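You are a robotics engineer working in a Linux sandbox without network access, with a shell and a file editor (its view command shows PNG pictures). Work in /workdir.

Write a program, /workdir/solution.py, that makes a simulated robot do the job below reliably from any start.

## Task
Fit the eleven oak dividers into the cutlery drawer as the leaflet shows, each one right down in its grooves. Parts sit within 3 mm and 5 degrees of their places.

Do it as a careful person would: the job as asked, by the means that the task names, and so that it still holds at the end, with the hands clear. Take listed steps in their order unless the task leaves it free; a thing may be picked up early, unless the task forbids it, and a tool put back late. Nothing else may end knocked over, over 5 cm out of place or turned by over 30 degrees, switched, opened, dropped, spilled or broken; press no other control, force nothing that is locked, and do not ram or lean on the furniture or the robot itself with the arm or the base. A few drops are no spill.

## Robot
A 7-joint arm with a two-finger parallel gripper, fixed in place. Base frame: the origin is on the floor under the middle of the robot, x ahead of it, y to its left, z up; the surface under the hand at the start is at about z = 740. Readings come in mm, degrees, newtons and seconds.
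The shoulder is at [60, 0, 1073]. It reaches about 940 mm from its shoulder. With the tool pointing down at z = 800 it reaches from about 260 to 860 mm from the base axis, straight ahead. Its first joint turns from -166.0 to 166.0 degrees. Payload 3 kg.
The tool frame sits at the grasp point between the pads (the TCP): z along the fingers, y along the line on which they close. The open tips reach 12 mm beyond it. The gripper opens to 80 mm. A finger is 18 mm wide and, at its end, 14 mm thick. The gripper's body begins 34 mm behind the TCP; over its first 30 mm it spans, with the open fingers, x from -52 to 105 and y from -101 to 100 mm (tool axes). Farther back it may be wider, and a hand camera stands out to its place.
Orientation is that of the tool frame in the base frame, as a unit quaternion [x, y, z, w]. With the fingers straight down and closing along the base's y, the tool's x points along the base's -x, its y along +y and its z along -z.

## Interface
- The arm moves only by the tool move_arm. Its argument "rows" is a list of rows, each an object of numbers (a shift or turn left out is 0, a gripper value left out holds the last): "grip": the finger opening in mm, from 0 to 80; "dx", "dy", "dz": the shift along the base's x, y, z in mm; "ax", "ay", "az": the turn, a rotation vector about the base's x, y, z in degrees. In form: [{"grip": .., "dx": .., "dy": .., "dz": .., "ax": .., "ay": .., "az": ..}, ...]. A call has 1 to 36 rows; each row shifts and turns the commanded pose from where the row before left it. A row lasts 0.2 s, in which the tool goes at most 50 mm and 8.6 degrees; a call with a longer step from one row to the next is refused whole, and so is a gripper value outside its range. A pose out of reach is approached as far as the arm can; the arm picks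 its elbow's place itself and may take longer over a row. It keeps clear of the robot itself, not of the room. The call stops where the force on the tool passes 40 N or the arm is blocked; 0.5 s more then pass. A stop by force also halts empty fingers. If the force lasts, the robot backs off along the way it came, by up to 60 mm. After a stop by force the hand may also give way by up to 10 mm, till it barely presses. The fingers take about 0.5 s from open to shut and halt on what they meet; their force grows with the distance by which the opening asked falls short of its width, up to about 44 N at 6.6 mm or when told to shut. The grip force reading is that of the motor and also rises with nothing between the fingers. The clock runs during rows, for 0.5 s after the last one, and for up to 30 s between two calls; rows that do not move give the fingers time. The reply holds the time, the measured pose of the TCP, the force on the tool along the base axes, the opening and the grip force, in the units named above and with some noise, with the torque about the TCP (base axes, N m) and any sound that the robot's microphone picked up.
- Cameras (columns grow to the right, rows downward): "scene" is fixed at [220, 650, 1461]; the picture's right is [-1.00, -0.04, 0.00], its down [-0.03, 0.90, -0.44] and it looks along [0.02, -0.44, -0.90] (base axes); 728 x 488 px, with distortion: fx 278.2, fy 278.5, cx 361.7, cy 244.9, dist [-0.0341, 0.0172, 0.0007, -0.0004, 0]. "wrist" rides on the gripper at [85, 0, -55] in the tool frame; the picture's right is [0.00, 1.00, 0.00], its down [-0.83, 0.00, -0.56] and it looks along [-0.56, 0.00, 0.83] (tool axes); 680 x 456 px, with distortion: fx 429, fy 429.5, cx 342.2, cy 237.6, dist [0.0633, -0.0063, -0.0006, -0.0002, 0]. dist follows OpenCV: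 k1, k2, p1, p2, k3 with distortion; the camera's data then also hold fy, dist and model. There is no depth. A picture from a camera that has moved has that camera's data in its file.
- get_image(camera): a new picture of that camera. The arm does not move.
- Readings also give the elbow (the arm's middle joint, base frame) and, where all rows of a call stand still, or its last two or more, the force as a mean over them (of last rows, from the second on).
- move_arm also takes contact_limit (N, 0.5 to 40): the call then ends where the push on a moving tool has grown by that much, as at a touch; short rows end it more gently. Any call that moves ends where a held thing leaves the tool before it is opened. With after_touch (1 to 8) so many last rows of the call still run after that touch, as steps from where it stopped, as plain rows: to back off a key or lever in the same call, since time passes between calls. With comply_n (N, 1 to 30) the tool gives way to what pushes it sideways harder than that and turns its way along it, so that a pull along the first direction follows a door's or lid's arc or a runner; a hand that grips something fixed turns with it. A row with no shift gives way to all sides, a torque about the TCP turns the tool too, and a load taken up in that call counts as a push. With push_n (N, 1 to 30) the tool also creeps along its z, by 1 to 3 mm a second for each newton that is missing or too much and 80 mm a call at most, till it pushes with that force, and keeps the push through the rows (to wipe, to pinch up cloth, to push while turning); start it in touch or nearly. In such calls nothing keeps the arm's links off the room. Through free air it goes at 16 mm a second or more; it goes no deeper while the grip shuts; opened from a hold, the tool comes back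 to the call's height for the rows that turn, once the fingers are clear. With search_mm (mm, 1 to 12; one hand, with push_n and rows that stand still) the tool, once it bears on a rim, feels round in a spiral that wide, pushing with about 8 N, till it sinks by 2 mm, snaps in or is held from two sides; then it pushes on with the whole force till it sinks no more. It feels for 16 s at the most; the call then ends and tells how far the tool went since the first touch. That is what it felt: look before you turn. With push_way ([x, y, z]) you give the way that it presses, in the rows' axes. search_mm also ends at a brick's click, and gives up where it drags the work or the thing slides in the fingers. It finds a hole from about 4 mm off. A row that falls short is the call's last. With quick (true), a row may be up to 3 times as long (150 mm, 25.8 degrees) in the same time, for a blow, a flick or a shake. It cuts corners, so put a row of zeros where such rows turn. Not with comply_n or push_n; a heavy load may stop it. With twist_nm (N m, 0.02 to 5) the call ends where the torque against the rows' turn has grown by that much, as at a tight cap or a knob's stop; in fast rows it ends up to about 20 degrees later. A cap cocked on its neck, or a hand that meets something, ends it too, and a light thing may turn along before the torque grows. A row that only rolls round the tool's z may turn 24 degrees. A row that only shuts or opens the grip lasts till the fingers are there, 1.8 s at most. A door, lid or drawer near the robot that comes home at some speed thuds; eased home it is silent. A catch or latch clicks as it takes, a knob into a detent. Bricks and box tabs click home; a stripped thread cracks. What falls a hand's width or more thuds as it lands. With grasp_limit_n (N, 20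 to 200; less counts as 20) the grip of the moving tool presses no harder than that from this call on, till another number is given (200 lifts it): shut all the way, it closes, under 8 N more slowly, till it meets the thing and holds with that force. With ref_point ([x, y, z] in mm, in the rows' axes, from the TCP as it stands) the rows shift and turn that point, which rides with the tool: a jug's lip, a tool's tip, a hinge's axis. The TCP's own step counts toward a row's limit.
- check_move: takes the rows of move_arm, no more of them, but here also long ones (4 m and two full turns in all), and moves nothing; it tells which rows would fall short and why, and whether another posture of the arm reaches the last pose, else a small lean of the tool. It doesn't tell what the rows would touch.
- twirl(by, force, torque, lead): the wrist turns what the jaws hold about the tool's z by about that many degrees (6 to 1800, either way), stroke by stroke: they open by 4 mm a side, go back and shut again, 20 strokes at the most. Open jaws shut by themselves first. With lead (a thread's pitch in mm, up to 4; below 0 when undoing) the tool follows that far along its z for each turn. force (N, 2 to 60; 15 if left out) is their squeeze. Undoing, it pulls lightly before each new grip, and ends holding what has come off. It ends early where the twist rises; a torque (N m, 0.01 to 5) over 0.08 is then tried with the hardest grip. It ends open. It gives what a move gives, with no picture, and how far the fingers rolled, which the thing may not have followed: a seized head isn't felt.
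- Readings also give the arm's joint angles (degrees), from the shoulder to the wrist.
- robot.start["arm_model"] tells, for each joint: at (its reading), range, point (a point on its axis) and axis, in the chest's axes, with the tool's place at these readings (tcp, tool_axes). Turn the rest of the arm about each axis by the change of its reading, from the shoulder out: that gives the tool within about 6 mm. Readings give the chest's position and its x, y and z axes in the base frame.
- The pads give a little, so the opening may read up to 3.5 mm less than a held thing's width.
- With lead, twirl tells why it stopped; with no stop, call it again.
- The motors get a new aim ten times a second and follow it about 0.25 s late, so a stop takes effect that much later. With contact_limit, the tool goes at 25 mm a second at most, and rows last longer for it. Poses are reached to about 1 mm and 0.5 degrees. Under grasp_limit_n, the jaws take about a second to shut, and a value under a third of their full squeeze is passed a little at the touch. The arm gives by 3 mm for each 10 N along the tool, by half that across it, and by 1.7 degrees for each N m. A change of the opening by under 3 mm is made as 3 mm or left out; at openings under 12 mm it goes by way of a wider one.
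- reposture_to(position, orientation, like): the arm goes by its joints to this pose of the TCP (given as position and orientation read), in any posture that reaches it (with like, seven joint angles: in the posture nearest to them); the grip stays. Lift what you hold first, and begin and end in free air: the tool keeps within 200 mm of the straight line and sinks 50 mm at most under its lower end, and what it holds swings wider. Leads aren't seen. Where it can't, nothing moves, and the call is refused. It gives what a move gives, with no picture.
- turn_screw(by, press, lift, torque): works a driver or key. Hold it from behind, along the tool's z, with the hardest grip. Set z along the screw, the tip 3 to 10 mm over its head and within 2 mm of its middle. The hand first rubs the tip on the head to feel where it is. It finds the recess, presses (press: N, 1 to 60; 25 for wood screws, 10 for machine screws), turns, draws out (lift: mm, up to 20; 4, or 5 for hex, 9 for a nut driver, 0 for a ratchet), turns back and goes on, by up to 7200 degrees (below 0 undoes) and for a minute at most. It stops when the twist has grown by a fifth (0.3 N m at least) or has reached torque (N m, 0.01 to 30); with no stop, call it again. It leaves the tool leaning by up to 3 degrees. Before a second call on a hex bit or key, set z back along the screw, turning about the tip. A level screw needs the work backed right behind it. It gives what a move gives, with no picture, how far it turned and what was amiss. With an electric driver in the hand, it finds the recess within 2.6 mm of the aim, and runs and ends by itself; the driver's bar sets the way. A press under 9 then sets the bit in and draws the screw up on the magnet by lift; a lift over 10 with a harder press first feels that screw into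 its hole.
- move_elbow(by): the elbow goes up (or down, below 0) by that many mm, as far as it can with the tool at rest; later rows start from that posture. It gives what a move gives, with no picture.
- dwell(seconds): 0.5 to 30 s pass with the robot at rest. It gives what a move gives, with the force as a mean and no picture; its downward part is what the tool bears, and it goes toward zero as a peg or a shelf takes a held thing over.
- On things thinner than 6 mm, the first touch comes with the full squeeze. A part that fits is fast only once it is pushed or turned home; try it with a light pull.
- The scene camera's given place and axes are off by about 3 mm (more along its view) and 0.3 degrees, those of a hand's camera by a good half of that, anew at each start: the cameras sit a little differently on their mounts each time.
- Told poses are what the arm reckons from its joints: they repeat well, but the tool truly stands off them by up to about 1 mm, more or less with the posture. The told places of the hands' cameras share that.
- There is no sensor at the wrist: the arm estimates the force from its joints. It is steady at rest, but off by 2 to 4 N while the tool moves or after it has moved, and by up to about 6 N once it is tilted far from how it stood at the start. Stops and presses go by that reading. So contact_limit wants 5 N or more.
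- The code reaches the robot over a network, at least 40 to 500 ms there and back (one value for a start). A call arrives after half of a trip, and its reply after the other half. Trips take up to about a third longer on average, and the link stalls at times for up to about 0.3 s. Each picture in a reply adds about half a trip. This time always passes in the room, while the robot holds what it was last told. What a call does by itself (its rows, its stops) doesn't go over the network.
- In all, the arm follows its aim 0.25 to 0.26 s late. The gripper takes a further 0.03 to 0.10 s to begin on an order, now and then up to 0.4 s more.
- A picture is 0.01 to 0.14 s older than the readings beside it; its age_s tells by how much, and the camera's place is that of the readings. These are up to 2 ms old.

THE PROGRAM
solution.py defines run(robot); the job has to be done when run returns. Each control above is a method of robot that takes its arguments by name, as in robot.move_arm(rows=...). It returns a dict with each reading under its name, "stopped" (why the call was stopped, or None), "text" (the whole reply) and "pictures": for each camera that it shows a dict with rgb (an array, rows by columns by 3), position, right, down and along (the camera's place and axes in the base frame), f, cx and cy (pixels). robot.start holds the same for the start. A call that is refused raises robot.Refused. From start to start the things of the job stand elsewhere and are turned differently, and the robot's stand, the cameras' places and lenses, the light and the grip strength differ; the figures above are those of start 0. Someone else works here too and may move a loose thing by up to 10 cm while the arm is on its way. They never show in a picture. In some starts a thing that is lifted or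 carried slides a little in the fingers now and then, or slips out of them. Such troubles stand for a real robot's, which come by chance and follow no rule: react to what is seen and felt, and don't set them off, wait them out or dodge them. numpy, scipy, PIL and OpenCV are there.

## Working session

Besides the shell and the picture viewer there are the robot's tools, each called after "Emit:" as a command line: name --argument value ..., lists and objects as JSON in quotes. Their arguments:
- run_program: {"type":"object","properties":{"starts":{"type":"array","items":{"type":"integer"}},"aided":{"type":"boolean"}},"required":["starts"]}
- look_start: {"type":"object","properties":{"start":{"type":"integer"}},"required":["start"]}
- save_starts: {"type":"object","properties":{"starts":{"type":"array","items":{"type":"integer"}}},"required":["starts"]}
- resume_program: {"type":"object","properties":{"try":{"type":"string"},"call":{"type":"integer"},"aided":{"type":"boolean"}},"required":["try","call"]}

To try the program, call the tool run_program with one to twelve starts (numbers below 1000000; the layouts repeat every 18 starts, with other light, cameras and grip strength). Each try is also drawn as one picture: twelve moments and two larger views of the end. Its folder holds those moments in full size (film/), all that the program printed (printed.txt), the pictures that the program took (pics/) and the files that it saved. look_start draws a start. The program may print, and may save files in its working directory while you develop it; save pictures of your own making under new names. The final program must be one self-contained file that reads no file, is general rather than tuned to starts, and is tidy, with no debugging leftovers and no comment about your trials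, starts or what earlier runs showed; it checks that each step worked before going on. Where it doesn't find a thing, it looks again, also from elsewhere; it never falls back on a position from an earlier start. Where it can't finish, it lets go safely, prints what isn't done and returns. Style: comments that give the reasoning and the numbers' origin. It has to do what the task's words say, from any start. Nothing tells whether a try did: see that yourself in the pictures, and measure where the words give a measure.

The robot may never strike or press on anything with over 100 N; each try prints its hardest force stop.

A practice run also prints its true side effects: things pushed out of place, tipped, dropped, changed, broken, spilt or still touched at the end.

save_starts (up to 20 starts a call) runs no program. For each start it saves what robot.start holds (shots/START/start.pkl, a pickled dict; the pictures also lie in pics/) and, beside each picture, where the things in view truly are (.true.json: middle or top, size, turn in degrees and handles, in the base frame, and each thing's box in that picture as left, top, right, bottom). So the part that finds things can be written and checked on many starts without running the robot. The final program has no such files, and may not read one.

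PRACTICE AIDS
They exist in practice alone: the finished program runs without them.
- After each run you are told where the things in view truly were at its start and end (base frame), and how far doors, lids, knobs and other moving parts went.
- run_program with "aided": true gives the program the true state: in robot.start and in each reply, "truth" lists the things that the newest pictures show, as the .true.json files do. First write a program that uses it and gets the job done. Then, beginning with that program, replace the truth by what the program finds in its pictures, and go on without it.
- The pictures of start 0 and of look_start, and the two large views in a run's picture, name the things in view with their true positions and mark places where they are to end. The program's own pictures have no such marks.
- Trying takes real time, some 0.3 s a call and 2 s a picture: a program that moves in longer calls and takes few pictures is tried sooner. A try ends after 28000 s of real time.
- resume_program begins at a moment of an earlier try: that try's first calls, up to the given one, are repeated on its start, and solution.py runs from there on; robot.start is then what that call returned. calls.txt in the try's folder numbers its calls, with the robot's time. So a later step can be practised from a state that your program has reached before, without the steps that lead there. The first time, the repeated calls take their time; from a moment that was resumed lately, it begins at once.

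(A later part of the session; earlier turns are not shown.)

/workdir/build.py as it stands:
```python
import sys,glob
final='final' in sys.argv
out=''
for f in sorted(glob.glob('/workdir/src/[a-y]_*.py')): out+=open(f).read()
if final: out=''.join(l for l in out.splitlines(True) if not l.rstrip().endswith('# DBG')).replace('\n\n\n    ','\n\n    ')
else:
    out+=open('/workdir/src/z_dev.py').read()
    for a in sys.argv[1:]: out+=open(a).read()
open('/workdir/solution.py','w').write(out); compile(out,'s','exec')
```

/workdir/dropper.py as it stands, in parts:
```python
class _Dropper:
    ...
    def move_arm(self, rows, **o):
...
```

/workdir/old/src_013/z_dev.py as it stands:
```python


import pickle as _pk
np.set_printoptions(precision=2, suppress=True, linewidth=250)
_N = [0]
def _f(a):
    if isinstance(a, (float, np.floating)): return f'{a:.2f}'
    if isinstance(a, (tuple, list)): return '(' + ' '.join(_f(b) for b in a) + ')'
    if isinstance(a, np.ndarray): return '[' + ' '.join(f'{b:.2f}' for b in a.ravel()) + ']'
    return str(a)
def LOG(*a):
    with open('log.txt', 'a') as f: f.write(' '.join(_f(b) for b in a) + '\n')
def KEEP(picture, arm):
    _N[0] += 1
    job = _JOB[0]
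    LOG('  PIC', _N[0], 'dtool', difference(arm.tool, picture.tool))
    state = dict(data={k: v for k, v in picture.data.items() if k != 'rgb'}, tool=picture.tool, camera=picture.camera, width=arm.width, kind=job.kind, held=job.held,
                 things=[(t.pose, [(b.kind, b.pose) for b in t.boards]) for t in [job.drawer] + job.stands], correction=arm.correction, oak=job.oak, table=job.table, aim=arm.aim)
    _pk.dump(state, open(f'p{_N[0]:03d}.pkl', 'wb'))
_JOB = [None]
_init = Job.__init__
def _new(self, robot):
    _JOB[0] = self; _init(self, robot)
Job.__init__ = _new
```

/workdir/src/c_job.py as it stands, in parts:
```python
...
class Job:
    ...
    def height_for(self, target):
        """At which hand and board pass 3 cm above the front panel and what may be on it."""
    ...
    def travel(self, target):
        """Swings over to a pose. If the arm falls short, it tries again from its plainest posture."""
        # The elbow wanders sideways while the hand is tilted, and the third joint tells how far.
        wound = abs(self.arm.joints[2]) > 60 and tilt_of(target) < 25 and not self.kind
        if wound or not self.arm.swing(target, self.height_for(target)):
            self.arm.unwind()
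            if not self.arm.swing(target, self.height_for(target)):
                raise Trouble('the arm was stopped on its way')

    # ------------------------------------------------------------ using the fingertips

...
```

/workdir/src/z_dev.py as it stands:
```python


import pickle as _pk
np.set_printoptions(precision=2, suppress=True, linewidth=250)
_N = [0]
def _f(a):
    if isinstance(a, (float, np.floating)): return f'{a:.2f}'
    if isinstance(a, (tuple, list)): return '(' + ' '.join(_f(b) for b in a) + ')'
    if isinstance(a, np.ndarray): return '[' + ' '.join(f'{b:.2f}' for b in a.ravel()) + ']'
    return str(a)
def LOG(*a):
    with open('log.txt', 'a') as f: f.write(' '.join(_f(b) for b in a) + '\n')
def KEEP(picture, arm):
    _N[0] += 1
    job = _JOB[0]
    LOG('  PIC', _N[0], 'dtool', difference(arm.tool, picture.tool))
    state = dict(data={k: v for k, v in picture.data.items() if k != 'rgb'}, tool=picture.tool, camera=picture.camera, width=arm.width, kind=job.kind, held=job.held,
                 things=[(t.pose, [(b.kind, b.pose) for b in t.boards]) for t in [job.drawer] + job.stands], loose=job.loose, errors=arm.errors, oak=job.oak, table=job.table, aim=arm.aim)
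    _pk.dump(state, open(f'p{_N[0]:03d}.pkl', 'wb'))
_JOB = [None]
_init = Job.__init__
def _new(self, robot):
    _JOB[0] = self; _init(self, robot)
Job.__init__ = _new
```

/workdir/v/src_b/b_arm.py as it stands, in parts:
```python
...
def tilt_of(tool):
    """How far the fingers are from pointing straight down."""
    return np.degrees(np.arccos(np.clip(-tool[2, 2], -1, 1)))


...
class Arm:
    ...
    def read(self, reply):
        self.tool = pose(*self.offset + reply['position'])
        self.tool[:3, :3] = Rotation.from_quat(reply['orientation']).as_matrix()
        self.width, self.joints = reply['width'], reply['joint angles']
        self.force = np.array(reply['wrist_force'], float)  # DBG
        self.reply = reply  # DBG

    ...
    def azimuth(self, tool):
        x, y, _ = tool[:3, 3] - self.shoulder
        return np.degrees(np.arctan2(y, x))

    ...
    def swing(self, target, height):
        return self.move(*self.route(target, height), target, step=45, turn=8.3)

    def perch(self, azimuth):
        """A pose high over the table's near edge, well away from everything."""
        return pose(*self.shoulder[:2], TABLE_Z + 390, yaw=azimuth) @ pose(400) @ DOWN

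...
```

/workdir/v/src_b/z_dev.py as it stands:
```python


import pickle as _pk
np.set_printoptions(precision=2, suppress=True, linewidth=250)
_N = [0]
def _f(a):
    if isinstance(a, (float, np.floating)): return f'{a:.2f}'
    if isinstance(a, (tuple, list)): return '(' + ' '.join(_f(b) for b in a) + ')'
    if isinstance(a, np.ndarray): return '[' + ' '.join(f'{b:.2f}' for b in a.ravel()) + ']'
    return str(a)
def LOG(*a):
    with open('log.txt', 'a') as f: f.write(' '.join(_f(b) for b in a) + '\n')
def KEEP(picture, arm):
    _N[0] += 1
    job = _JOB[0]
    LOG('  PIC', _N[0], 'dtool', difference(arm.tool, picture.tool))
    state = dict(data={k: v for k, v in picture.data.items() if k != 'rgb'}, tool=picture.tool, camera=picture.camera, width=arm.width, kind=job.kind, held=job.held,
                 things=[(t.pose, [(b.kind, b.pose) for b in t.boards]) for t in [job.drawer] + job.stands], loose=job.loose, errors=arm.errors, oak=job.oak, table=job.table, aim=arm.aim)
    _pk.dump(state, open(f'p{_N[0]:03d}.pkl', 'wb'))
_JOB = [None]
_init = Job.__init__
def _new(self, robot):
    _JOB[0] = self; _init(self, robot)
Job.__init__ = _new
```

```bash
cd /workdir && cp -r runs/042_* runs/043_* runs/044_* data/ 2>/dev/null; cut -c1-260 data/043_start173/log.txt | grep -v PIC | tail -40; echo; tail -22 data/043_start173/calls.txt | cut -c1-220
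```

```text
  mv 29 e [0.41 -0.24 -0.31 0.11 -0.04 -0.10] F [0.30 -0.40 0.50] M (0.07 0.12 0.07) w 0.00 j (18 38 9 97 -8 45 -110) t 853.30 
  mv 1 e [0.39 -0.27 -0.11 0.08 -0.03 -0.07] F [0.30 -0.50 0.40] M (0.08 0.13 0.07) w 0.00 j (18 38 9 97 -8 45 -110) t 854.40 
  mv 1 e [0.51 -0.34 -0.11 0.11 -0.04 -0.10] F [0.30 -0.40 0.50] M (0.08 0.12 0.07) w 0.00 j (18 38 9 97 -8 45 -110) t 855.50 
  mv 12 e [0.41 0.06 0.89 0.11 -0.04 -0.10] F [0.80 -0.90 2.20] M (0.06 0.03 -0.04) w 0.00 j (19 44 9 96 -9 40 -110) t 858.70 
  mv 30 e [0.81 0.16 8.29 -0.00 -0.00 -0.10] F [1.70 0.20 2.30] M (0.04 0.04 0.01) w 0.00 j (19 47 8 95 -10 39 -109) t 865.20 stopped in row 29: the force on the tool changed by as much as was asked; the commanded pose now lies on the row's line, as far along 
  mv 14 e [-0.61 0.34 -15.81 0.11 -0.04 -0.10] F [1.70 -1.10 1.10] M (0.05 0.05 -0.01) w 0.00 j (25 67 9 58 -10 55 -108) t 868.90 
  SHORT time_s: 868.9 | position: [727.7, 387.4, 760.2] | orientation: [0.944, -0.329, 0.0, -0.001] | wrist_force: [1.7, -1.1, 1.1] | moment: [0.05, 0.05, -0.01] | width: 0.0 | grasp_force: 31.1 | joint angles: [24.9, 67.1, 8.8, 58.5, -9.8, 54.9, -107.6] | elb
  mv 3 e [0.30 -0.20 -0.10 0.00 0.00 -0.11] F [1.40 0.20 0.10] M (0.13 0.22 0.15) w 0.00 j (24 63 9 61 -10 56 -108) t 870.40 
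  mv 24 e [0.71 -0.22 0.86 -0.05 0.10 0.28] F [1.90 -0.20 1.30] M (0.09 0.22 -0.03) w 0.00 j (40 -34 23 149 14 63 1) t 876.20 
 confirm drawer [294.88 438.34 807.31 0.00 0.00 -38.33] 0.94 (0.94 977) (0.94 1137) 0.97
  mv 17 e [0.37 -0.24 0.71 0.11 0.12 -0.05] F [1.20 -0.30 1.80] M (0.04 0.11 -0.03) w 0.00 j (16 13 10 116 -3 52 18) t 881.50 
 confirm stand of lengthwise boards [683.55 301.25 795.14 0.00 0.00 6.42] 0.61 (0.70 402) (0.37 154) 0.87
  mv 13 e [-0.03 0.32 0.21 0.11 0.12 0.04] F [0.80 -0.50 0.50] M (-0.05 0.12 -0.02) w 0.00 j (6 -28 -1 138 0 70 0) t 885.60 
  mv 12 e [0.00 0.78 -0.41 -0.02 0.36 -0.06] F [2.80 -2.10 0.30] M (0.27 0.29 0.13) w 0.00 j (25 -29 14 138 8 71 -7) t 889.10 
  mv 12 e [-0.64 -0.18 0.08 -0.07 0.09 0.18] F [0.20 -0.70 1.60] M (0.19 -0.08 0.03) w 0.00 j (46 -33 29 138 16 73 -14) t 892.70 
 find stand of lengthwise boards (([700.84 302.07 6.44] 487 0.80) ([701.77 302.67 6.43] 480 0.85) ([683.97 300.94 6.43] 380 0.67) ([671.10 298.72 6.42] 340 0.56) ([310.50 442.98 51.78] 211 0.37) ([296.92 425.05 51.80] 192 0.35))
  mv 21 e [0.04 0.29 0.18 -0.12 0.11 0.21] F [0.80 -0.60 1.60] M (-0.08 0.07 0.06) w 0.00 j (16 21 12 105 -5 55 24) t 898.90 
 confirm stand of lengthwise boards [695.37 302.80 795.65 0.00 0.00 6.47] 0.65 (0.82 426) (0.16 153) 0.90
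  mv 3 e [-0.36 0.89 -0.24 -0.12 0.11 -0.24] F [0.90 -0.80 1.60] M (-0.05 0.03 0.08) w 0.00 j (17 21 12 105 -5 55 25) t 900.90 
 confirm stand of lengthwise boards [700.79 303.46 795.54 0.00 0.00 6.48] 0.86 (0.89 422) (0.77 153) 0.90
  mv 18 e [0.13 -0.07 0.29 0.08 0.08 0.14] F [0.50 0.20 1.30] M (0.03 0.12 -0.10) w 0.00 j (4 25 22 102 -11 55 -56) t 906.00 
  mv 18 e [0.52 0.03 0.41 0.04 -0.19 0.27] F [0.60 -0.40 1.40] M (-0.03 -0.24 -0.14) w 0.00 j (24 48 13 53 -8 102 3) t 910.80 
  mv 18 e [-0.61 -0.16 -0.06 0.36 0.04 0.17] F [2.20 0.10 0.90] M (0.18 0.26 -0.10) w 0.00 j (32 23 8 102 -3 54 64) t 915.60 
  mv 16 e [-0.27 0.14 -0.19 0.03 0.05 -0.28] F [0.90 -1.10 0.60] M (-0.05 0.09 -0.05) w 0.00 j (19 11 12 131 -5 28 4) t 920.00 
 follow stand of crosswise boards [0.00 -0.00 0.00 0.00] err [10.00 10.00 1.00 5.00] sup 0.00 (0.00 0) (0.00 0)
 follow stand of crosswise boards [0.00 -0.00 0.00 0.00] err [10.00 10.00 1.00 5.00] sup 0.00 (0.00 0) (0.00 0)
 follow stand of lengthwise boards [-0.09 -0.19 0.54 0.01] err [0.12 0.07 0.24 0.04] sup 0.88 (0.93 420) (0.74 142)
 seek 4 (([340.77 105.15 -45.96 89.85 -8.70 41.90] 860 0.88 -4.24) ([307.39 142.38 -46.09 -90.15 -8.70 41.90] 860 0.88 -4.24) ([307.39 142.38 -46.08 -90.14 -8.70 41.90] 859 0.88 -4.25))
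 plan 50.00 False [79.17 8.00 -25.00 90.00 0.00 180.00] tilt 10.64 rest ([-233.00 -93.00 37.00 180.00 0.00 -90.00] 90.00)
  mv 35 e [0.13 -0.14 0.11 -0.07 0.20 -0.40] F [1.10 -0.50 0.90] M (-0.07 0.13 -0.06) w 0.00 j (9 39 28 87 -32 57 -135) t 931.20 
  mv 4 e [0.54 -0.34 0.74 -0.10 0.27 -0.14] F [1.50 -0.90 0.60] M (0.05 0.09 -0.07) w 0.00 j (11 47 24 87 -36 49 -132) t 932.90 
  grip 59.00 58.80 0.00 F [1.40 -0.80 0.60]
  mv 3 e [0.43 -0.16 0.15 -0.10 0.27 -0.14] F [1.80 -0.60 1.20] M (0.08 0.36 -0.07) w 58.80 j (12 52 22 85 -38 46 -131) t 935.90 
  mv 7 e [0.56 0.18 -0.46 0.03 -0.31 -0.21] F [1.10 -0.60 1.60] M (-0.07 0.18 0.00) w 58.80 j (12 55 21 83 -39 44 -130) t 938.10 
  grip 0 49.60 40.00 F [1.10 -0.70 1.60]
  mv 5 e [-0.04 0.18 -0.36 -0.11 0.04 -0.01] F [1.50 -1.20 0.00] M (-0.12 0.01 0.12) w 49.60 j (12 52 22 84 -38 46 -131) t 941.30 
  mv 35 e [0.64 0.18 0.01 -0.34 -0.00 0.06] F [1.10 -3.50 -1.20] M (-0.31 0.20 0.33) w 49.20 j (-5 -18 101 140 -51 69 44) t 949.20 
  mv 17 e [86.18 -13.66 50.70 5.16 10.82 15.24] F [2.40 -2.20 -0.20] M (-0.35 0.46 0.25) w 49.20 j (-48 -22 156 120 -44 100 55) t 952.50 
  SHORT time_s: 952.5 | position: [85.6, 438.8, 981.0] | orientation: [-0.434, 0.644, -0.529, 0.342] | wrist_force: [2.4, -2.2, -0.2] | moment: [-0.35, 0.46, 0.25] | width: 49.2 | grasp_force: 39.3 | joint angles: [-48.4, -22.3, 156.0, 120.1, -44.0, 100.0, 55.
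  mv 22 e [0.08 0.46 -0.09 -0.16 0.17 -0.04] F [0.00 -0.20 0.30] M (-0.16 0.02 -0.12) w 49.20 j (-34 45 133 136 -32 80 28) t 957.90 

412 898.9 s move_arm
413 899.0 s get_image
414 900.9 s move_arm
415 901.1 s get_image
416 906.0 s move_arm
417 906.1 s get_image
418 910.8 s move_arm
419 911.0 s get_image
420 915.6 s move_arm
421 915.8 s get_image
422 920.0 s move_arm
423 920.2 s get_image
424 931.2 s move_arm
425 932.9 s move_arm
426 934.4 s move_arm
427 935.9 s move_arm
428 938.1 s move_arm
429 939.4 s move_arm
430 941.3 s move_arm
431 949.2 s move_arm
432 952.5 s move_arm
433 957.9 s move_arm
```

```bash
cd /workdir && cat src/b_arm.py
```

```text
# ---------------------------------------------------------------- the arm

DOWN = pose(pitch=180)   # fingers down; the camera is behind them and looks along +x
MOUNT = pose(85, 0, -55, roll=-34.2, yaw=90)     # the wrist camera in the tool's frame, as told
TIP = 12.0               # the fingers reach this far beyond the TCP
CRUISE = TABLE_Z + 190   # height of the TCP at which a held board passes 3 cm over the front panel


def hand_points(opening):
    """Points on the fingers, the hand, its camera and the wrist behind them (tool frame)."""
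    fingers = [(x, side * (opening / 2 + share * (14 + max(0, -4 - z) * 0.56)), z)
               for x in (-9, 0, 9) for side in (1, -1) for share in (0, 0.5, 1)
               for z in np.linspace(-34, TIP, 10)]
    underside = [(x, y, -np.interp(abs(y), (88, 98, 102), (34, 41, 50)))
                 for x in range(-32, 33, 8) for y in range(-102, 103, 6)]
    flanks = [(x, y, z) for x in (-32, 0, 32) for y in range(-102, 103, 17) for z in (-55, -75, -95)]
    camera = [(x, y, z) for x in range(42, 107, 8) for y in (-24, -8, 8, 24) for z in (-49, -67, -85)]
    wrist = [(55 * np.cos(a), 55 * np.sin(a), z) for a in np.radians(range(0, 360, 30))
             for z in range(-240, -59, 30)]
    return np.array(fingers + underside + flanks + camera + wrist, float)


class Trouble(Exception):
    """A step did not work, and trying it again has not helped."""


class Slipped(Exception):
    """The board has left the fingers."""


def tilt_of(tool):
    """How far the fingers are from pointing straight down."""
    return np.degrees(np.arccos(np.clip(-tool[2, 2], -1, 1)))


def heading_of(tool):
    return yaw_of(tool @ DOWN)


def raised(T, z):
    """The same pose at another height."""
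    return pose(z=z - T[2, 3]) @ T


def between(a, b, share):
    turn = Rotation.from_matrix(b[:3, :3] @ a[:3, :3].T).as_rotvec()
    T = np.eye(4)
    T[:3, :3] = Rotation.from_rotvec(share * turn).as_matrix() @ a[:3, :3]
    T[:3, 3] = a[:3, 3] + share * (b[:3, 3] - a[:3, 3])
    return T


def difference(a, b):
    """Shift and rotation vector that lead from pose a to pose b, in the base's axes."""
    turn = Rotation.from_matrix(b[:3, :3] @ a[:3, :3].T).as_rotvec(degrees=True)
    return np.r_[b[:3, 3] - a[:3, 3], turn]


def gap(a, b):
    """How far two poses are apart, in mm and in degrees."""
    return np.linalg.norm(difference(a, b).reshape(2, 3), axis=1)


class Arm:
    """The robot, moved by poses. `aim` is the commanded pose, `tool` the measured one."""

    def __init__(self, robot):
        self.robot = robot
        # The readings lie a constant millimetre or so off the poses told with the pictures.
        # All poses here are reckoned as the pictures have them.
        self.offset = np.zeros(3)
        self.read(robot.start)
        self.aim = Picture(robot.start['pictures']['wrist']).told @ inv(MOUNT)
        self.offset, self.tool = (self.aim - self.tool)[:3, 3], self.aim
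        self.shoulder = np.add(robot.start['chest position'], robot.start['arm_model']['point'][0])
        self.errors = np.zeros(8)        # of the camera on its mount and of the hand's tilt
        self.load = 0.0                  # the opening at which something is held

    def read(self, reply):
        self.tool = pose(*self.offset + reply['position'])
        self.tool[:3, :3] = Rotation.from_quat(reply['orientation']).as_matrix()
        self.width, self.joints = reply['width'], reply['joint angles']
        self.force = np.array(reply['wrist_force'], float)  # DBG
        self.reply = reply  # DBG

    def move(self, *targets, step=40.0, turn=8.0, **options):
        """Goes straight through the targets, `step` mm a row at most. True if it got there."""
        path = [self.aim]
        for target in targets:
            count = int(np.ceil(max(*gap(path[-1], target) / (step, turn), 1)))
            path += [between(path[-1], target, (i + 1) / count) for i in range(count)]
        for first in range(0, len(path) - 1, 35):
            part = path[first:first + 36]
            rows = [dict(zip(('dx', 'dy', 'dz', 'ax', 'ay', 'az'), difference(a, b).tolist()))
                    for a, b in zip(part, part[1:])]
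            reply = self.robot.move_arm(rows=rows + [{'dz': 0.0}], **options)
            self.read(reply)
            LOG('  mv', len(rows), 'e', difference(part[-1], self.tool), 'F', self.force, 'M', reply['moment'], 'w', self.width, 'j', np.round(self.joints).astype(int).tolist(), 't', reply['time_s'], reply['stopped'] or '')  # DBG
            if self.width < self.load - 4:
                self.aim, self.load = self.tool, 0.0
                raise Slipped
            if reply['stopped'] or gap(part[-1], self.tool)[0] > 8:
                if not reply['stopped']: LOG('  SHORT', reply['text'].replace('\n', ' | '))  # DBG
                # The robot takes its aim back along the path to where the tool has got.
                fine = [between(a, b, s) for a, b in zip(part, part[1:]) for s in np.arange(0, 1.01, 0.1)]
                self.aim = min(fine, key=lambda T: gap(T, self.tool).sum())
                if gap(self.aim, self.tool)[0] > 2:
                    self.aim = self.tool
                return False
            self.aim = part[-1]
        if 'contact_limit' not in options:
            # The tool goes in steps of 1 mm and 0.5 degrees, so one reading in free air tells
            # little; an error that lasts is taken in over several.
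            self.aim = between(self.aim, self.tool, 0.3)
        return True

    def grip(self, width):
        self.read(self.robot.move_arm(rows=[{'grip': float(width)}, {'dz': 0.0}]))
        self.load = self.width * (width == 0)
        LOG('  grip', width, self.width, self.reply['grasp_force'], 'F', self.force)  # DBG

    def azimuth(self, tool):
        x, y, _ = tool[:3, 3] - self.shoulder
        return np.degrees(np.arctan2(y, x))

    def wrist_for(self, tool):
        """The last joint's angle at a pose, taken in the middle 360 degrees of its range.

        Its range is -209 to 119; with the tool down it is the arm's azimuth less the heading.
        """
        return wrap(self.azimuth(tool) - heading_of(tool) + 45) - 45

    def reaches(self, tool, spare=14):
        """Whether a pose keeps a little off the stretched and the folded arm and the wrist's stops.

        From the arm's model: the wrist is 207 mm behind the TCP and 88 mm nearer to the shoulder,
        and can be from 212 to 719 mm from the shoulder.
        """
        wrist = carry(tool, (0, 0, -207)) - self.shoulder
        along = wrist @ tool[:3, 2]
        across = np.linalg.norm(wrist - along * tool[:3, 2]) - 88
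        return 240 < np.hypot(along, across) < 705 and abs(self.wrist_for(tool) + 45) < 164 - spare

    def route(self, target, height):
        """Poses that swing from above the tool to above the target, at least at that height."""
        start, end = (raised(T, max(T[2, 3], height)) for T in (self.aim, target))
        swing = self.azimuth(end) - self.azimuth(start)
        # Of the two ways round, the one that keeps the last joint within its range.
        turn = wrap(heading_of(end) - heading_of(start))
        turn += 360 * round((swing - (self.wrist_for(end) - self.joints[6]) - turn) / 360)
        unturned = pose(*end[:3, 3], yaw=-turn) @ pose(*-end[:3, 3]) @ end
        count = int(max(gap(start, end)[0] / 28, (abs(turn) + gap(start, unturned)[1]) / 5)) + 1
        path = [start]
        for i in range(1, count + 1):
            share = (1 - np.cos(np.pi * i / count)) / 2      # eases in and out
            T = between(start, unturned, share)
            path.append(pose(*T[:3, 3], yaw=share * turn) @ pose(*-T[:3, 3]) @ T)
        return path

    def swing(self, target, height):
        return self.move(*self.route(target, height), target, step=45, turn=8.3)

    def perch(self, azimuth):
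        """A pose high over the table's near edge, well away from everything."""
        return pose(*self.shoulder[:2], TABLE_Z + 390, yaw=azimuth) @ pose(400) @ DOWN

    def unwind(self):
        """Brings the elbow back over the line from the shoulder to the hand."""
        azimuth = self.azimuth(self.aim)
        perch = self.perch(azimuth)
        self.swing(perch, CRUISE + 60)
        self.read(self.robot.reposture_to(position=(perch[:3, 3] - self.offset).tolist(),
                                          orientation=Rotation.from_matrix(perch[:3, :3]).as_quat().tolist(),
                                          like=[azimuth, -20, 0, 130, 0, 70, 0]))
        LOG(' UNWIND', self.joints, difference(perch, self.tool), self.reply['time_s'], self.reply['stopped'])  # DBG
        self.aim = self.tool

    def aimed(self, tool, point, past=None):
        """The pose shifted level so that the camera sees a point straight ahead, or behind `past`."""
        camera = tool @ MOUNT
        way = camera[:3, 2] if past is None else past - camera[:3, 3]
        seen = camera[:3, 3] + way * (point[2] - camera[2, 3]) / way[2]
        return pose(*(point - seen)) @ tool

    def viewpoint(self, point, heading, distance, pitch=0.0):
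        """The pose from which the camera sees a point from that distance."""
        tool = pose(yaw=heading) @ pose(pitch=-pitch) @ DOWN
        return pose(*(point - carry(tool @ MOUNT, (0, 0, distance)))) @ tool

    def true_poses(self, picture, errors):
        """Where the tool and the camera truly were when a picture was taken.

        The first six errors are the camera's pose on its mount. The last two are a tilt of the
        hand along and across the arm's plane, which comes from the zero marks of the joints.
        """
        tool = picture.told @ inv(MOUNT)
        plane = pose(*tool[:3, 3], yaw=self.azimuth(tool))
        tool = plane @ pose(roll=errors[6], pitch=errors[7]) @ inv(plane) @ tool
        return tool, tool @ MOUNT @ pose(*errors[:6])

    def look(self):
        picture = Picture(self.robot.get_image(camera='wrist')['pictures']['wrist'])
        picture.tool, picture.camera = self.true_poses(picture, self.errors)
        for side in (1, -1):
            for thick, low, high in ((15, -8, TIP), (28, -34, -3)):
                finger = corners((-10, side * self.width / 2, low), (10, side * (self.width / 2 + thick), high))
                picture.cover(carry(picture.tool, finger), 10)
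        KEEP(picture, self)  # DBG
        self.offset += 0.2 * (picture.tool - self.tool)[:3, 3]
        self.tool = picture.told @ inv(MOUNT)
        return picture
```

View /workdir/runs/043_start173/film.png

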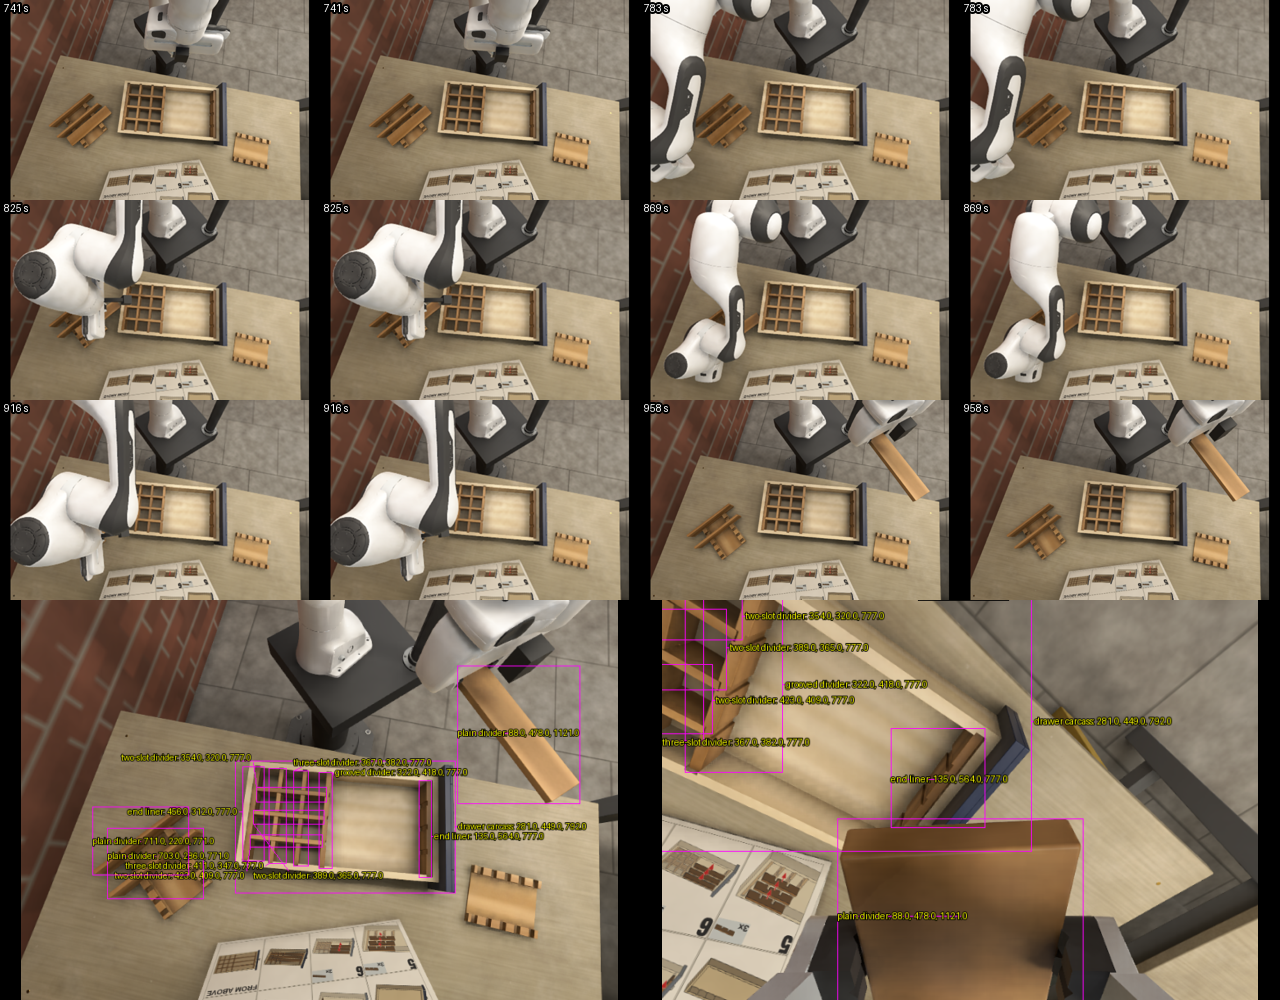

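```bash
cd /workdir && grep -n -B3 -A2 -E "stopped" data/044_start155/log.txt | grep -v "changed by" | cut -c1-250 | grep -B4 -A2 "stopped" | head -50; grep -E "DRAW|PUSH|plan|SLIP|RETRY|press|UNW" data/044_start155/log.txt | cut -c1-200; grep -l move_elbow *.py old/* v/*.py 2>/dev/null; grep -h UNWIND data/03[3-6]*/log.txt | cut -c1-160 | head -20
cat > solution.py <<'EOF'
def run(robot):
    s = robot.start
    print(s['position'], s['orientation'], s['joint angles'], s['elbow'])
    for i in range(2):
        try:
            r = robot.move_elbow(by=300)
            print(r['position'], r['orientation'], r['joint angles'], r['elbow'], r['width'], r['time_s'], r['stopped'])
        except robot.Refused as e:
            print('refused', e)
    try:
        r = robot.reposture_to(position=s['position'], orientation=s['orientation'], like=[86, -20, 0, 130, 0, 70, 0])
        print(r['position'], r['orientation'], r['joint angles'], r['elbow'], r['width'], r['time_s'], r['stopped'])
    except robot.Refused as e:
        print('refused', e)
EOF
```

```text
--
187-  grip 0 0.00 20.40 F [-0.40 1.80 0.60]
188-  mv 5 e [-0.48 -0.09 0.14 0.01 0.02 -0.19] F [-2.10 -0.20 2.20] M (-0.07 -0.32 -0.06) w 0.00 j (87 16 -39 135 6 32 -7) t 1032.30 
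189-  mv 12 e [-0.88 -0.09 -0.46 0.06 -0.08 -0.18] F [-1.00 0.80 1.30] M (0.02 -0.11 0.03) w 0.00 j (81 25 -32 134 14 25 -12) t 1035.90 
190:  mv 12 e [-0.68 0.51 6.44 0.16 -0.03 -0.18] F [-2.40 1.10 1.20] M (0.03 -0.43 -0.09) w 0.00 j (80 26 -31 134 14 24 -12) t 1038.20 stopped in row 7: the force on the tool passed its limit at 40 N (the readings are from after the stop); the comman
191- press 28 -0.56 True [-2.40 1.10 1.20]
192-  mv 6 e [-0.08 0.01 -0.46 0.16 -0.03 -0.18] F [-1.30 2.80 0.80] M (-0.15 -0.32 0.00) w 0.00 j (85 16 -38 135 6 32 -6) t 1040.50 
 DRAW [60.23 -47.14 0.00] -inf
 DRAW [60.07 -47.34 0.00] -inf
 UNWIND (63.30 -28.30 1.50 138.10 0.70 70.30 -0.60) [-0.11 -0.06 -0.22 -0.10 -0.06 -0.06] 795.60 None
 DRAW [68.26 -60.54 0.00] -inf
 plan 50.00 False [90.60 -11.00 -25.00 -90.00 0.00 155.00] tilt 10.38 rest ([-233.00 -93.00 87.00 0.00 0.00 -90.00] 90.00)
 plan 10.00 True [-44.60 0.00 -4.00 0.00 -0.00 0.00] tilt 0.12 rest False
 RETRY
 press 28 -0.56 True [-2.40 1.10 1.20]
 UNWIND (63.70 -28.30 1.40 138.20 0.80 70.00 -0.90) [-0.30 0.26 -0.34 0.10 0.06 0.19] 566.70 None
 UNWIND (57.50 -28.20 1.50 138.00 0.90 70.30 -0.80) [0.01 0.13 0.13 0.10 0.06 0.01] 1029.40 None
 UNWIND (69.30 -28.20 1.80 138.00 1.00 70.20 -0.70) [0.25 0.18 -0.06 0.09 0.07 -0.27] 129.90 None
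 UNWIND (27.50 -28.30 0.60 138.10 0.20 70.00 -0.20) [-0.03 0.28 -0.11 -0.06 -0.25 0.05] 662.90 None
 UNWIND (41.60 -28.50 1.10 138.20 0.60 70.10 -0.40) [-0.27 0.21 -0.28 0.15 -0.06 -0.13] 641.90 None
```

Emit:
resume_program --try "043_start173" --call 433

```text
start 173: the program ran to its end; ended at 961 s after 3 calls; force stops 0; side effects: cd long1 is still touched; picture: runs/045_start173/film.png
truly, at the start (base frame, mm): drawer carcass middle [291.0, 440.0, 792.0], turned -37.0 degrees; end liner middle [67.0, 812.0, 771.0], turned 43.0 degrees; end liner middle [134.0, 739.0, 771.0], turned 43.0 degrees; grooved divider middle [89.0, 787.0, 771.0], turned 43.0 degrees; three-slot divider middle [44.0, 836.0, 771.0], turned 43.0 degrees; three-slot divider middle [112.0, 763.0, 771.0], turned 43.0 degrees; two-slot divider middle [659.0, 342.0, 771.0], turned 9.0 degrees; two-slot divider middle [669.0, 277.0, 771.0], turned 9.0 degrees; two-slot divider middle [680.0, 212.0, 771.0], turned 9.0 degrees; plain divider middle [664.0, 310.0, 771.0], turned 9.0 degrees; plain divider middle [675.0, 245.0, 771.0], turned 9.0 degrees; plain divider middle [685.0, 180.0, 771.0], turned 9.0 degrees; slotted stand middle [672.0, 261.0, 749.0], turned -81.0 degrees
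truly, at the end (base frame, mm): drawer carcass middle [281.0, 449.0, 792.0], turned -38.0 degrees; end liner middle [456.0, 312.0, 777.0], turned 52.0 degrees; end liner middle [135.0, 564.0, 777.0], turned -128.0 degrees; grooved divider middle [322.0, 418.0, 777.0], turned 52.0 degrees; three-slot divider middle [411.0, 347.0, 777.0], turned -128.0 degrees; three-slot divider middle [367.0, 382.0, 777.0], turned 52.0 degrees; two-slot divider middle [389.0, 365.0, 777.0], turned 142.0 degrees; two-slot divider middle [354.0, 320.0, 777.0], turned 142.0 degrees; two-slot divider middle [423.0, 409.0, 777.0], turned 142.0 degrees; plain divider middle [88.0, 478.0, 1124.0], turned -93.0 degrees; plain divider middle [703.0, 286.0, 771.0], turned 7.0 degrees; plain divider middle [711.0, 220.0, 771.0], turned 7.0 degrees
[84.0, 399.0, 1130.5] [-0.686, 0.728, -0.001, -0.001] [-34.1, 45.0, 132.9, 136.1, -31.7, 79.9, 28.3] [246.1, -53.0, 1336.0]
[83.9, 399.2, 1131.0] [-0.686, 0.728, -0.001, -0.001] [-66.7, 30.9, 157.1, 137.7, -12.1, 71.7, 10.8] [128.0, -76.9, 1383.0] 49.4 959.5 None
[83.9, 399.1, 1131.4] [-0.686, 0.728, -0.001, -0.001] [-66.6, 31.0, 157.1, 137.7, -12.1, 71.7, 10.8] [128.0, -76.9, 1383.0] 49.4 960.5 None
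refused it found no way there; nothing moved
```

```bash
cd /workdir && grep -n -B4 -A1 -E "passed its limit" data/044_start155/log.txt | cut -c1-230 | head -20; grep -n "40 N\|limit" data/044_start155/calls.txt | head
cat > solution.py <<'EOF'
import numpy as np
def run(robot):
    def show(r): print(r['position'], r['joint angles'], r['elbow'], r['width'], r['time_s'], r['stopped'])
    s = robot.start
    d = np.array([24, 399.]); d /= np.linalg.norm(d)
    r = robot.move_arm(rows=[dict(dx=d[0]*30, dy=d[1]*30, dz=15.)] * 4 + [dict(dz=0.)]); show(r)
    for i in range(2):
        try:
            r = robot.reposture_to(position=r['position'], orientation=r['orientation'], like=[86, 0, 0, 100, 0, 80, 0]); show(r)
            print('ok', i); break
        except robot.Refused as e:
            print('refused', e)
        r = robot.move_elbow(by=300); show(r)
EOF
```

```text
186-  mv 3 e [-0.12 -0.73 0.04 -0.01 0.07 0.03] F [-0.30 1.70 0.70] M (-0.13 -0.22 -0.30) w 19.70 j (84 4 -39 150 5 26 -11) t 1028.60 
187-  grip 0 0.00 20.40 F [-0.40 1.80 0.60]
188-  mv 5 e [-0.48 -0.09 0.14 0.01 0.02 -0.19] F [-2.10 -0.20 2.20] M (-0.07 -0.32 -0.06) w 0.00 j (87 16 -39 135 6 32 -7) t 1032.30 
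189-  mv 12 e [-0.88 -0.09 -0.46 0.06 -0.08 -0.18] F [-1.00 0.80 1.30] M (0.02 -0.11 0.03) w 0.00 j (81 25 -32 134 14 25 -12) t 1035.90 
190:  mv 12 e [-0.68 0.51 6.44 0.16 -0.03 -0.18] F [-2.40 1.10 1.20] M (0.03 -0.43 -0.09) w 0.00 j (80 26 -31 134 14 24 -12) t 1038.20 stopped in row 7: the force on the tool passed its limit at 40 N (the readings are from after t
191- press 28 -0.56 True [-2.40 1.10 1.20]
```

Emit:
resume_program --try "043_start173" --call 433

```text
start 173: the program ran to its end; ended at 962 s after 5 calls; force stops 0; side effects: cd long1 is still touched; picture: runs/046_start173/film.png
truly, at the start (base frame, mm): drawer carcass middle [291.0, 440.0, 792.0], turned -37.0 degrees; end liner middle [67.0, 812.0, 771.0], turned 43.0 degrees; end liner middle [134.0, 739.0, 771.0], turned 43.0 degrees; grooved divider middle [89.0, 787.0, 771.0], turned 43.0 degrees; three-slot divider middle [44.0, 836.0, 771.0], turned 43.0 degrees; three-slot divider middle [112.0, 763.0, 771.0], turned 43.0 degrees; two-slot divider middle [659.0, 342.0, 771.0], turned 9.0 degrees; two-slot divider middle [669.0, 277.0, 771.0], turned 9.0 degrees; two-slot divider middle [680.0, 212.0, 771.0], turned 9.0 degrees; plain divider middle [664.0, 310.0, 771.0], turned 9.0 degrees; plain divider middle [675.0, 245.0, 771.0], turned 9.0 degrees; plain divider middle [685.0, 180.0, 771.0], turned 9.0 degrees; slotted stand middle [672.0, 261.0, 749.0], turned -81.0 degrees
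truly, at the end (base frame, mm): drawer carcass middle [281.0, 449.0, 792.0], turned -38.0 degrees; end liner middle [456.0, 312.0, 777.0], turned 52.0 degrees; end liner middle [135.0, 564.0, 777.0], turned -128.0 degrees; grooved divider middle [322.0, 418.0, 777.0], turned 52.0 degrees; three-slot divider middle [411.0, 347.0, 777.0], turned -128.0 degrees; three-slot divider middle [367.0, 382.0, 777.0], turned 52.0 degrees; two-slot divider middle [389.0, 365.0, 777.0], turned 142.0 degrees; two-slot divider middle [354.0, 320.0, 777.0], turned 142.0 degrees; two-slot divider middle [423.0, 409.0, 777.0], turned 142.0 degrees; plain divider middle [95.0, 598.0, 1184.0], turned -93.0 degrees; plain divider middle [703.0, 286.0, 771.0], turned 7.0 degrees; plain divider middle [711.0, 220.0, 771.0], turned 7.0 degrees
[90.5, 518.7, 1190.8] [-16.6, 23.2, 114.6, 109.0, -21.2, 81.8, 16.5] [169.9, 45.0, 1377.2] 49.4 959.6 None
refused it found no way there; nothing moved
[90.7, 518.7, 1191.2] [-36.7, 13.1, 128.7, 109.5, -10.4, 79.0, 8.1] [115.9, 39.0, 1392.1] 49.4 961.2 None
refused it found no way there; nothing moved
[90.7, 518.6, 1191.5] [-36.6, 13.1, 128.6, 109.5, -10.4, 79.0, 8.2] [115.9, 39.0, 1392.1] 49.4 962.3 None
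```

```bash
cd /workdir && cat ed.py && python - <<'EOF'
import re
p='/workdir/src/b_arm.py'; s=open(p).read()
old=s[s.index("        self.read(self.robot.reposture_to("):s.index("        LOG(' UNWIND'")]
new='''        # Where the arm finds no way to that posture, it goes on in the one that it has.
        with contextlib.suppress(self.robot.Refused):
            self.read(self.robot.reposture_to(position=(perch[:3, 3] - self.offset).tolist(),
                                              orientation=Rotation.from_matrix(perch[:3, :3]).as_quat().tolist(),
                                              like=[azimuth, -20, 0, 130, 0, 70, 0]))
'''
new='''        place = dict(position=(perch[:3, 3] - self.offset).tolist(),
                     orientation=Rotation.from_matrix(perch[:3, :3]).as_quat().tolist())
        # Where the arm finds no way to that posture, it goes on in the one that it has.
        with contextlib.suppress(self.robot.Refused):
            self.read(self.robot.reposture_to(like=[azimuth, -20, 0, 130, 0, 70, 0], **place))
'''
s=s.replace(old,new); open(p,'w').write(s)
p='/workdir/src/c_job.py'; s=open(p).read()
old='''        wound = abs(self.arm.joints[2]) > 60 and tilt_of(target) < 25 and not self.kind
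        if wound or not self.arm.swing(target, self.height_for(target)):
'''
new='''        wound = abs(self.arm.joints[2]) > 60 and tilt_of(target) < 25 and not self.kind
        # So a hand that is to lie on its side goes most of the way upright.
        sideways = tilt_of(target) > 70
        if sideways:
            self.travel(self.arm.perch(self.arm.azimuth(target)))
        if wound or sideways or not self.arm.swing(target, self.height_for(target)):
'''
assert old in s; s=s.replace(old,new); open(p,'w').write(s)
EOF
python build.py v/res.py && echo built
```

```text
def sub(path, pairs):
    s=open('/workdir/src/'+path).read()
    for a,b in pairs:
        assert s.count(a)==1,(a,s.count(a))
        s=s.replace(a,b)
    open('/workdir/src/'+path,'w').write(s)
def block(path, start, end, new):
    s=open('/workdir/src/'+path).read(); i=s.index(start); j=s.index(end,i)
    open('/workdir/src/'+path,'w').write(s[:i]+new+s[j:])
built
```

Emit:
resume_program --try "041_start173" --call 382

```text
start 173: the program ran to its end; ended at 1110 s after 113 calls; force stops 0; side effects: none; picture: runs/047_start173/film.png
truly, at the start (base frame, mm): drawer carcass middle [291.0, 440.0, 792.0], turned -37.0 degrees; end liner middle [67.0, 812.0, 771.0], turned 43.0 degrees; end liner middle [134.0, 739.0, 771.0], turned 43.0 degrees; grooved divider middle [89.0, 787.0, 771.0], turned 43.0 degrees; three-slot divider middle [44.0, 836.0, 771.0], turned 43.0 degrees; three-slot divider middle [112.0, 763.0, 771.0], turned 43.0 degrees; two-slot divider middle [659.0, 342.0, 771.0], turned 9.0 degrees; two-slot divider middle [669.0, 277.0, 771.0], turned 9.0 degrees; two-slot divider middle [680.0, 212.0, 771.0], turned 9.0 degrees; plain divider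 middle [664.0, 310.0, 771.0], turned 9.0 degrees; plain divider middle [675.0, 245.0, 771.0], turned 9.0 degrees; plain divider middle [685.0, 180.0, 771.0], turned 9.0 degrees; slotted stand middle [672.0, 261.0, 749.0], turned -81.0 degrees
truly, at the end (base frame, mm): drawer carcass middle [281.0, 449.0, 792.0], turned -38.0 degrees; end liner middle [456.0, 312.0, 777.0], turned 52.0 degrees; end liner middle [135.0, 564.0, 777.0], turned -128.0 degrees; grooved divider middle [322.0, 417.0, 777.0], turned 52.0 degrees; three-slot divider middle [411.0, 347.0, 777.0], turned -128.0 degrees; three-slot divider middle [367.0, 382.0, 777.0], turned 52.0 degrees; two-slot divider middle [389.0, 365.0, 777.0], turned 142.0 degrees; two-slot divider middle [354.0, 320.0, 777.0], turned 142.0 degrees; two-slot divider middle [423.0, 409.0, 777.0], turned 142.0 degrees; plain divider middle [229.0, 490.0, 777.0], turned 142.0 degrees; plain divider middle [700.0, 290.0, 771.0], turned 19.0 degrees; plain divider middle [719.0, 226.0, 771.0], turned 18.0 degrees; leaflet middle [534.0, 695.0, 873.0], turned -26.0 degrees; slotted stand middle [75.0, 803.0, 749.0], turned -47.0 degrees
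DONE 4
```

```bash
cd /workdir && cp -r runs/047_* data/; grep -E "UNW|SHORT|DRAW|plan" data/047_start173/log.txt | cut -c1-170; rm -rf v/src_c; cp -r src v/src_c; python build.py
```

```text
 DRAW [65.55 70.20 0.00] 50
 DRAW [-64.92 -169.22 0.00] 50
  SHORT time_s: 951.0 | position: [513.3, 142.1, 762.5] | orientation: [0.331, 0.944, 0.001, 0.0] | wrist_force: [-0.1, 0.1, 3.5] | moment: [0.2, 0.12, 0.03] | width: 0.0
 plan 50.00 False [79.17 11.00 -25.00 90.00 0.00 180.00] tilt 0.44 rest ([-233.00 -93.00 37.00 180.00 0.00 -90.00] 90.00)
 UNWIND (94.90 -28.60 2.60 138.40 1.20 69.90 -1.30) [0.17 0.01 -0.18 0.33 -0.14 0.17] 1007.70 None
 plan 10.00 True [-49.00 0.00 -4.00 0.00 -0.00 0.00] tilt 0.08 rest False
```

Emit:
run_program --starts '[155,173,191]'

```text
start 155: the program ran to its end; ended at 1035 s after 448 calls; force stops 0; side effects: none; picture: runs/048_start155/film.png
truly, at the start (base frame, mm): drawer carcass middle [291.0, 440.0, 792.0], turned -37.0 degrees; end liner middle [67.0, 812.0, 771.0], turned 43.0 degrees; end liner middle [134.0, 739.0, 771.0], turned 43.0 degrees; grooved divider middle [89.0, 787.0, 771.0], turned 43.0 degrees; three-slot divider middle [44.0, 836.0, 771.0], turned 43.0 degrees; three-slot divider middle [112.0, 763.0, 771.0], turned 43.0 degrees; two-slot divider middle [659.0, 342.0, 771.0], turned 9.0 degrees; two-slot divider middle [669.0, 277.0, 771.0], turned 9.0 degrees; two-slot divider middle [680.0, 212.0, 771.0], turned 9.0 degrees; plain divider middle [664.0, 310.0, 771.0], turned 9.0 degrees; plain divider middle [675.0, 245.0, 771.0], turned 9.0 degrees; plain divider middle [685.0, 180.0, 771.0], turned 9.0 degrees
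truly, at the end (base frame, mm): drawer carcass middle [290.0, 441.0, 792.0], turned -37.0 degrees; end liner middle [468.0, 308.0, 777.0], turned 53.0 degrees; end liner middle [142.0, 553.0, 777.0], turned -127.0 degrees; grooved divider middle [332.0, 410.0, 777.0], turned 53.0 degrees; three-slot divider middle [422.0, 342.0, 777.0], turned 53.0 degrees; three-slot divider middle [377.0, 376.0, 777.0], turned 53.0 degrees; two-slot divider middle [399.0, 359.0, 777.0], turned 143.0 degrees; two-slot divider middle [366.0, 314.0, 777.0], turned 143.0 degrees; two-slot divider middle [434.0, 404.0, 777.0], turned 143.0 degrees; plain divider middle [237.0, 482.0, 777.0], turned 143.0 degrees; plain divider middle [204.0, 436.0, 777.0], turned 143.0 degrees; plain divider middle [271.0, 525.0, 777.0], turned 143.0 degrees

start 173: the program ran to its end; ended at 876 s after 431 calls; force stops 0; side effects: none; picture: runs/048_start173/film.png
truly, at the start (base frame, mm): drawer carcass middle [291.0, 440.0, 792.0], turned -37.0 degrees; end liner middle [67.0, 812.0, 771.0], turned 43.0 degrees; end liner middle [134.0, 739.0, 771.0], turned 43.0 degrees; grooved divider middle [89.0, 787.0, 771.0], turned 43.0 degrees; three-slot divider middle [44.0, 836.0, 771.0], turned 43.0 degrees; three-slot divider middle [112.0, 763.0, 771.0], turned 43.0 degrees; two-slot divider middle [659.0, 342.0, 771.0], turned 9.0 degrees; two-slot divider middle [669.0, 277.0, 771.0], turned 9.0 degrees; two-slot divider middle [680.0, 212.0, 771.0], turned 9.0 degrees; plain divider middle [664.0, 310.0, 771.0], turned 9.0 degrees; plain divider middle [675.0, 245.0, 771.0], turned 9.0 degrees; plain divider middle [685.0, 180.0, 771.0], turned 9.0 degrees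; slotted stand middle [672.0, 261.0, 749.0], turned -81.0 degrees
truly, at the end (base frame, mm): drawer carcass middle [290.0, 442.0, 792.0], turned -37.0 degrees; end liner middle [467.0, 307.0, 777.0], turned 53.0 degrees; end liner middle [143.0, 554.0, 777.0], turned -127.0 degrees; grooved divider middle [332.0, 410.0, 777.0], turned 53.0 degrees; three-slot divider middle [421.0, 342.0, 777.0], turned 53.0 degrees; three-slot divider middle [376.0, 376.0, 777.0], turned 53.0 degrees; two-slot divider middle [399.0, 359.0, 777.0], turned 143.0 degrees; two-slot divider middle [365.0, 314.0, 777.0], turned 143.0 degrees; two-slot divider middle [433.0, 403.0, 777.0], turned 143.0 degrees; plain divider middle [237.0, 482.0, 777.0], turned 143.0 degrees; plain divider middle [203.0, 437.0, 777.0], turned 143.0 degrees; plain divider middle [271.0, 527.0, 777.0], turned 143.0 degrees

start 191: the program ran to its end; ended at 881 s after 400 calls; force stops 0; side effects: none; picture: runs/048_start191/film.png
truly, at the start (base frame, mm): drawer carcass middle [291.0, 440.0, 792.0], turned -37.0 degrees; end liner middle [67.0, 812.0, 771.0], turned 43.0 degrees; end liner middle [134.0, 739.0, 771.0], turned 43.0 degrees; grooved divider middle [89.0, 787.0, 771.0], turned 43.0 degrees; three-slot divider middle [44.0, 836.0, 771.0], turned 43.0 degrees; three-slot divider middle [112.0, 763.0, 771.0], turned 43.0 degrees; two-slot divider middle [659.0, 342.0, 771.0], turned 9.0 degrees; two-slot divider middle [669.0, 277.0, 771.0], turned 9.0 degrees; two-slot divider middle [680.0, 212.0, 771.0], turned 9.0 degrees; plain divider middle [664.0, 310.0, 771.0], turned 9.0 degrees; plain divider middle [675.0, 245.0, 771.0], turned 9.0 degrees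; plain divider middle [685.0, 180.0, 771.0], turned 9.0 degrees; slotted stand middle [89.0, 787.0, 749.0], turned -47.0 degrees
truly, at the end (base frame, mm): drawer carcass middle [290.0, 441.0, 792.0], turned -37.0 degrees; end liner middle [468.0, 307.0, 777.0], turned 53.0 degrees; end liner middle [142.0, 553.0, 777.0], turned -127.0 degrees; grooved divider middle [332.0, 409.0, 777.0], turned 53.0 degrees; three-slot divider middle [422.0, 342.0, 777.0], turned 53.0 degrees; three-slot divider middle [377.0, 376.0, 777.0], turned 53.0 degrees; two-slot divider middle [399.0, 358.0, 777.0], turned 143.0 degrees; two-slot divider middle [366.0, 314.0, 777.0], turned 143.0 degrees; two-slot divider middle [433.0, 403.0, 777.0], turned 143.0 degrees; plain divider middle [237.0, 481.0, 777.0], turned 143.0 degrees; plain divider middle [204.0, 437.0, 777.0], turned 143.0 degrees; plain divider middle [271.0, 526.0, 777.0], turned 143.0 degrees
```

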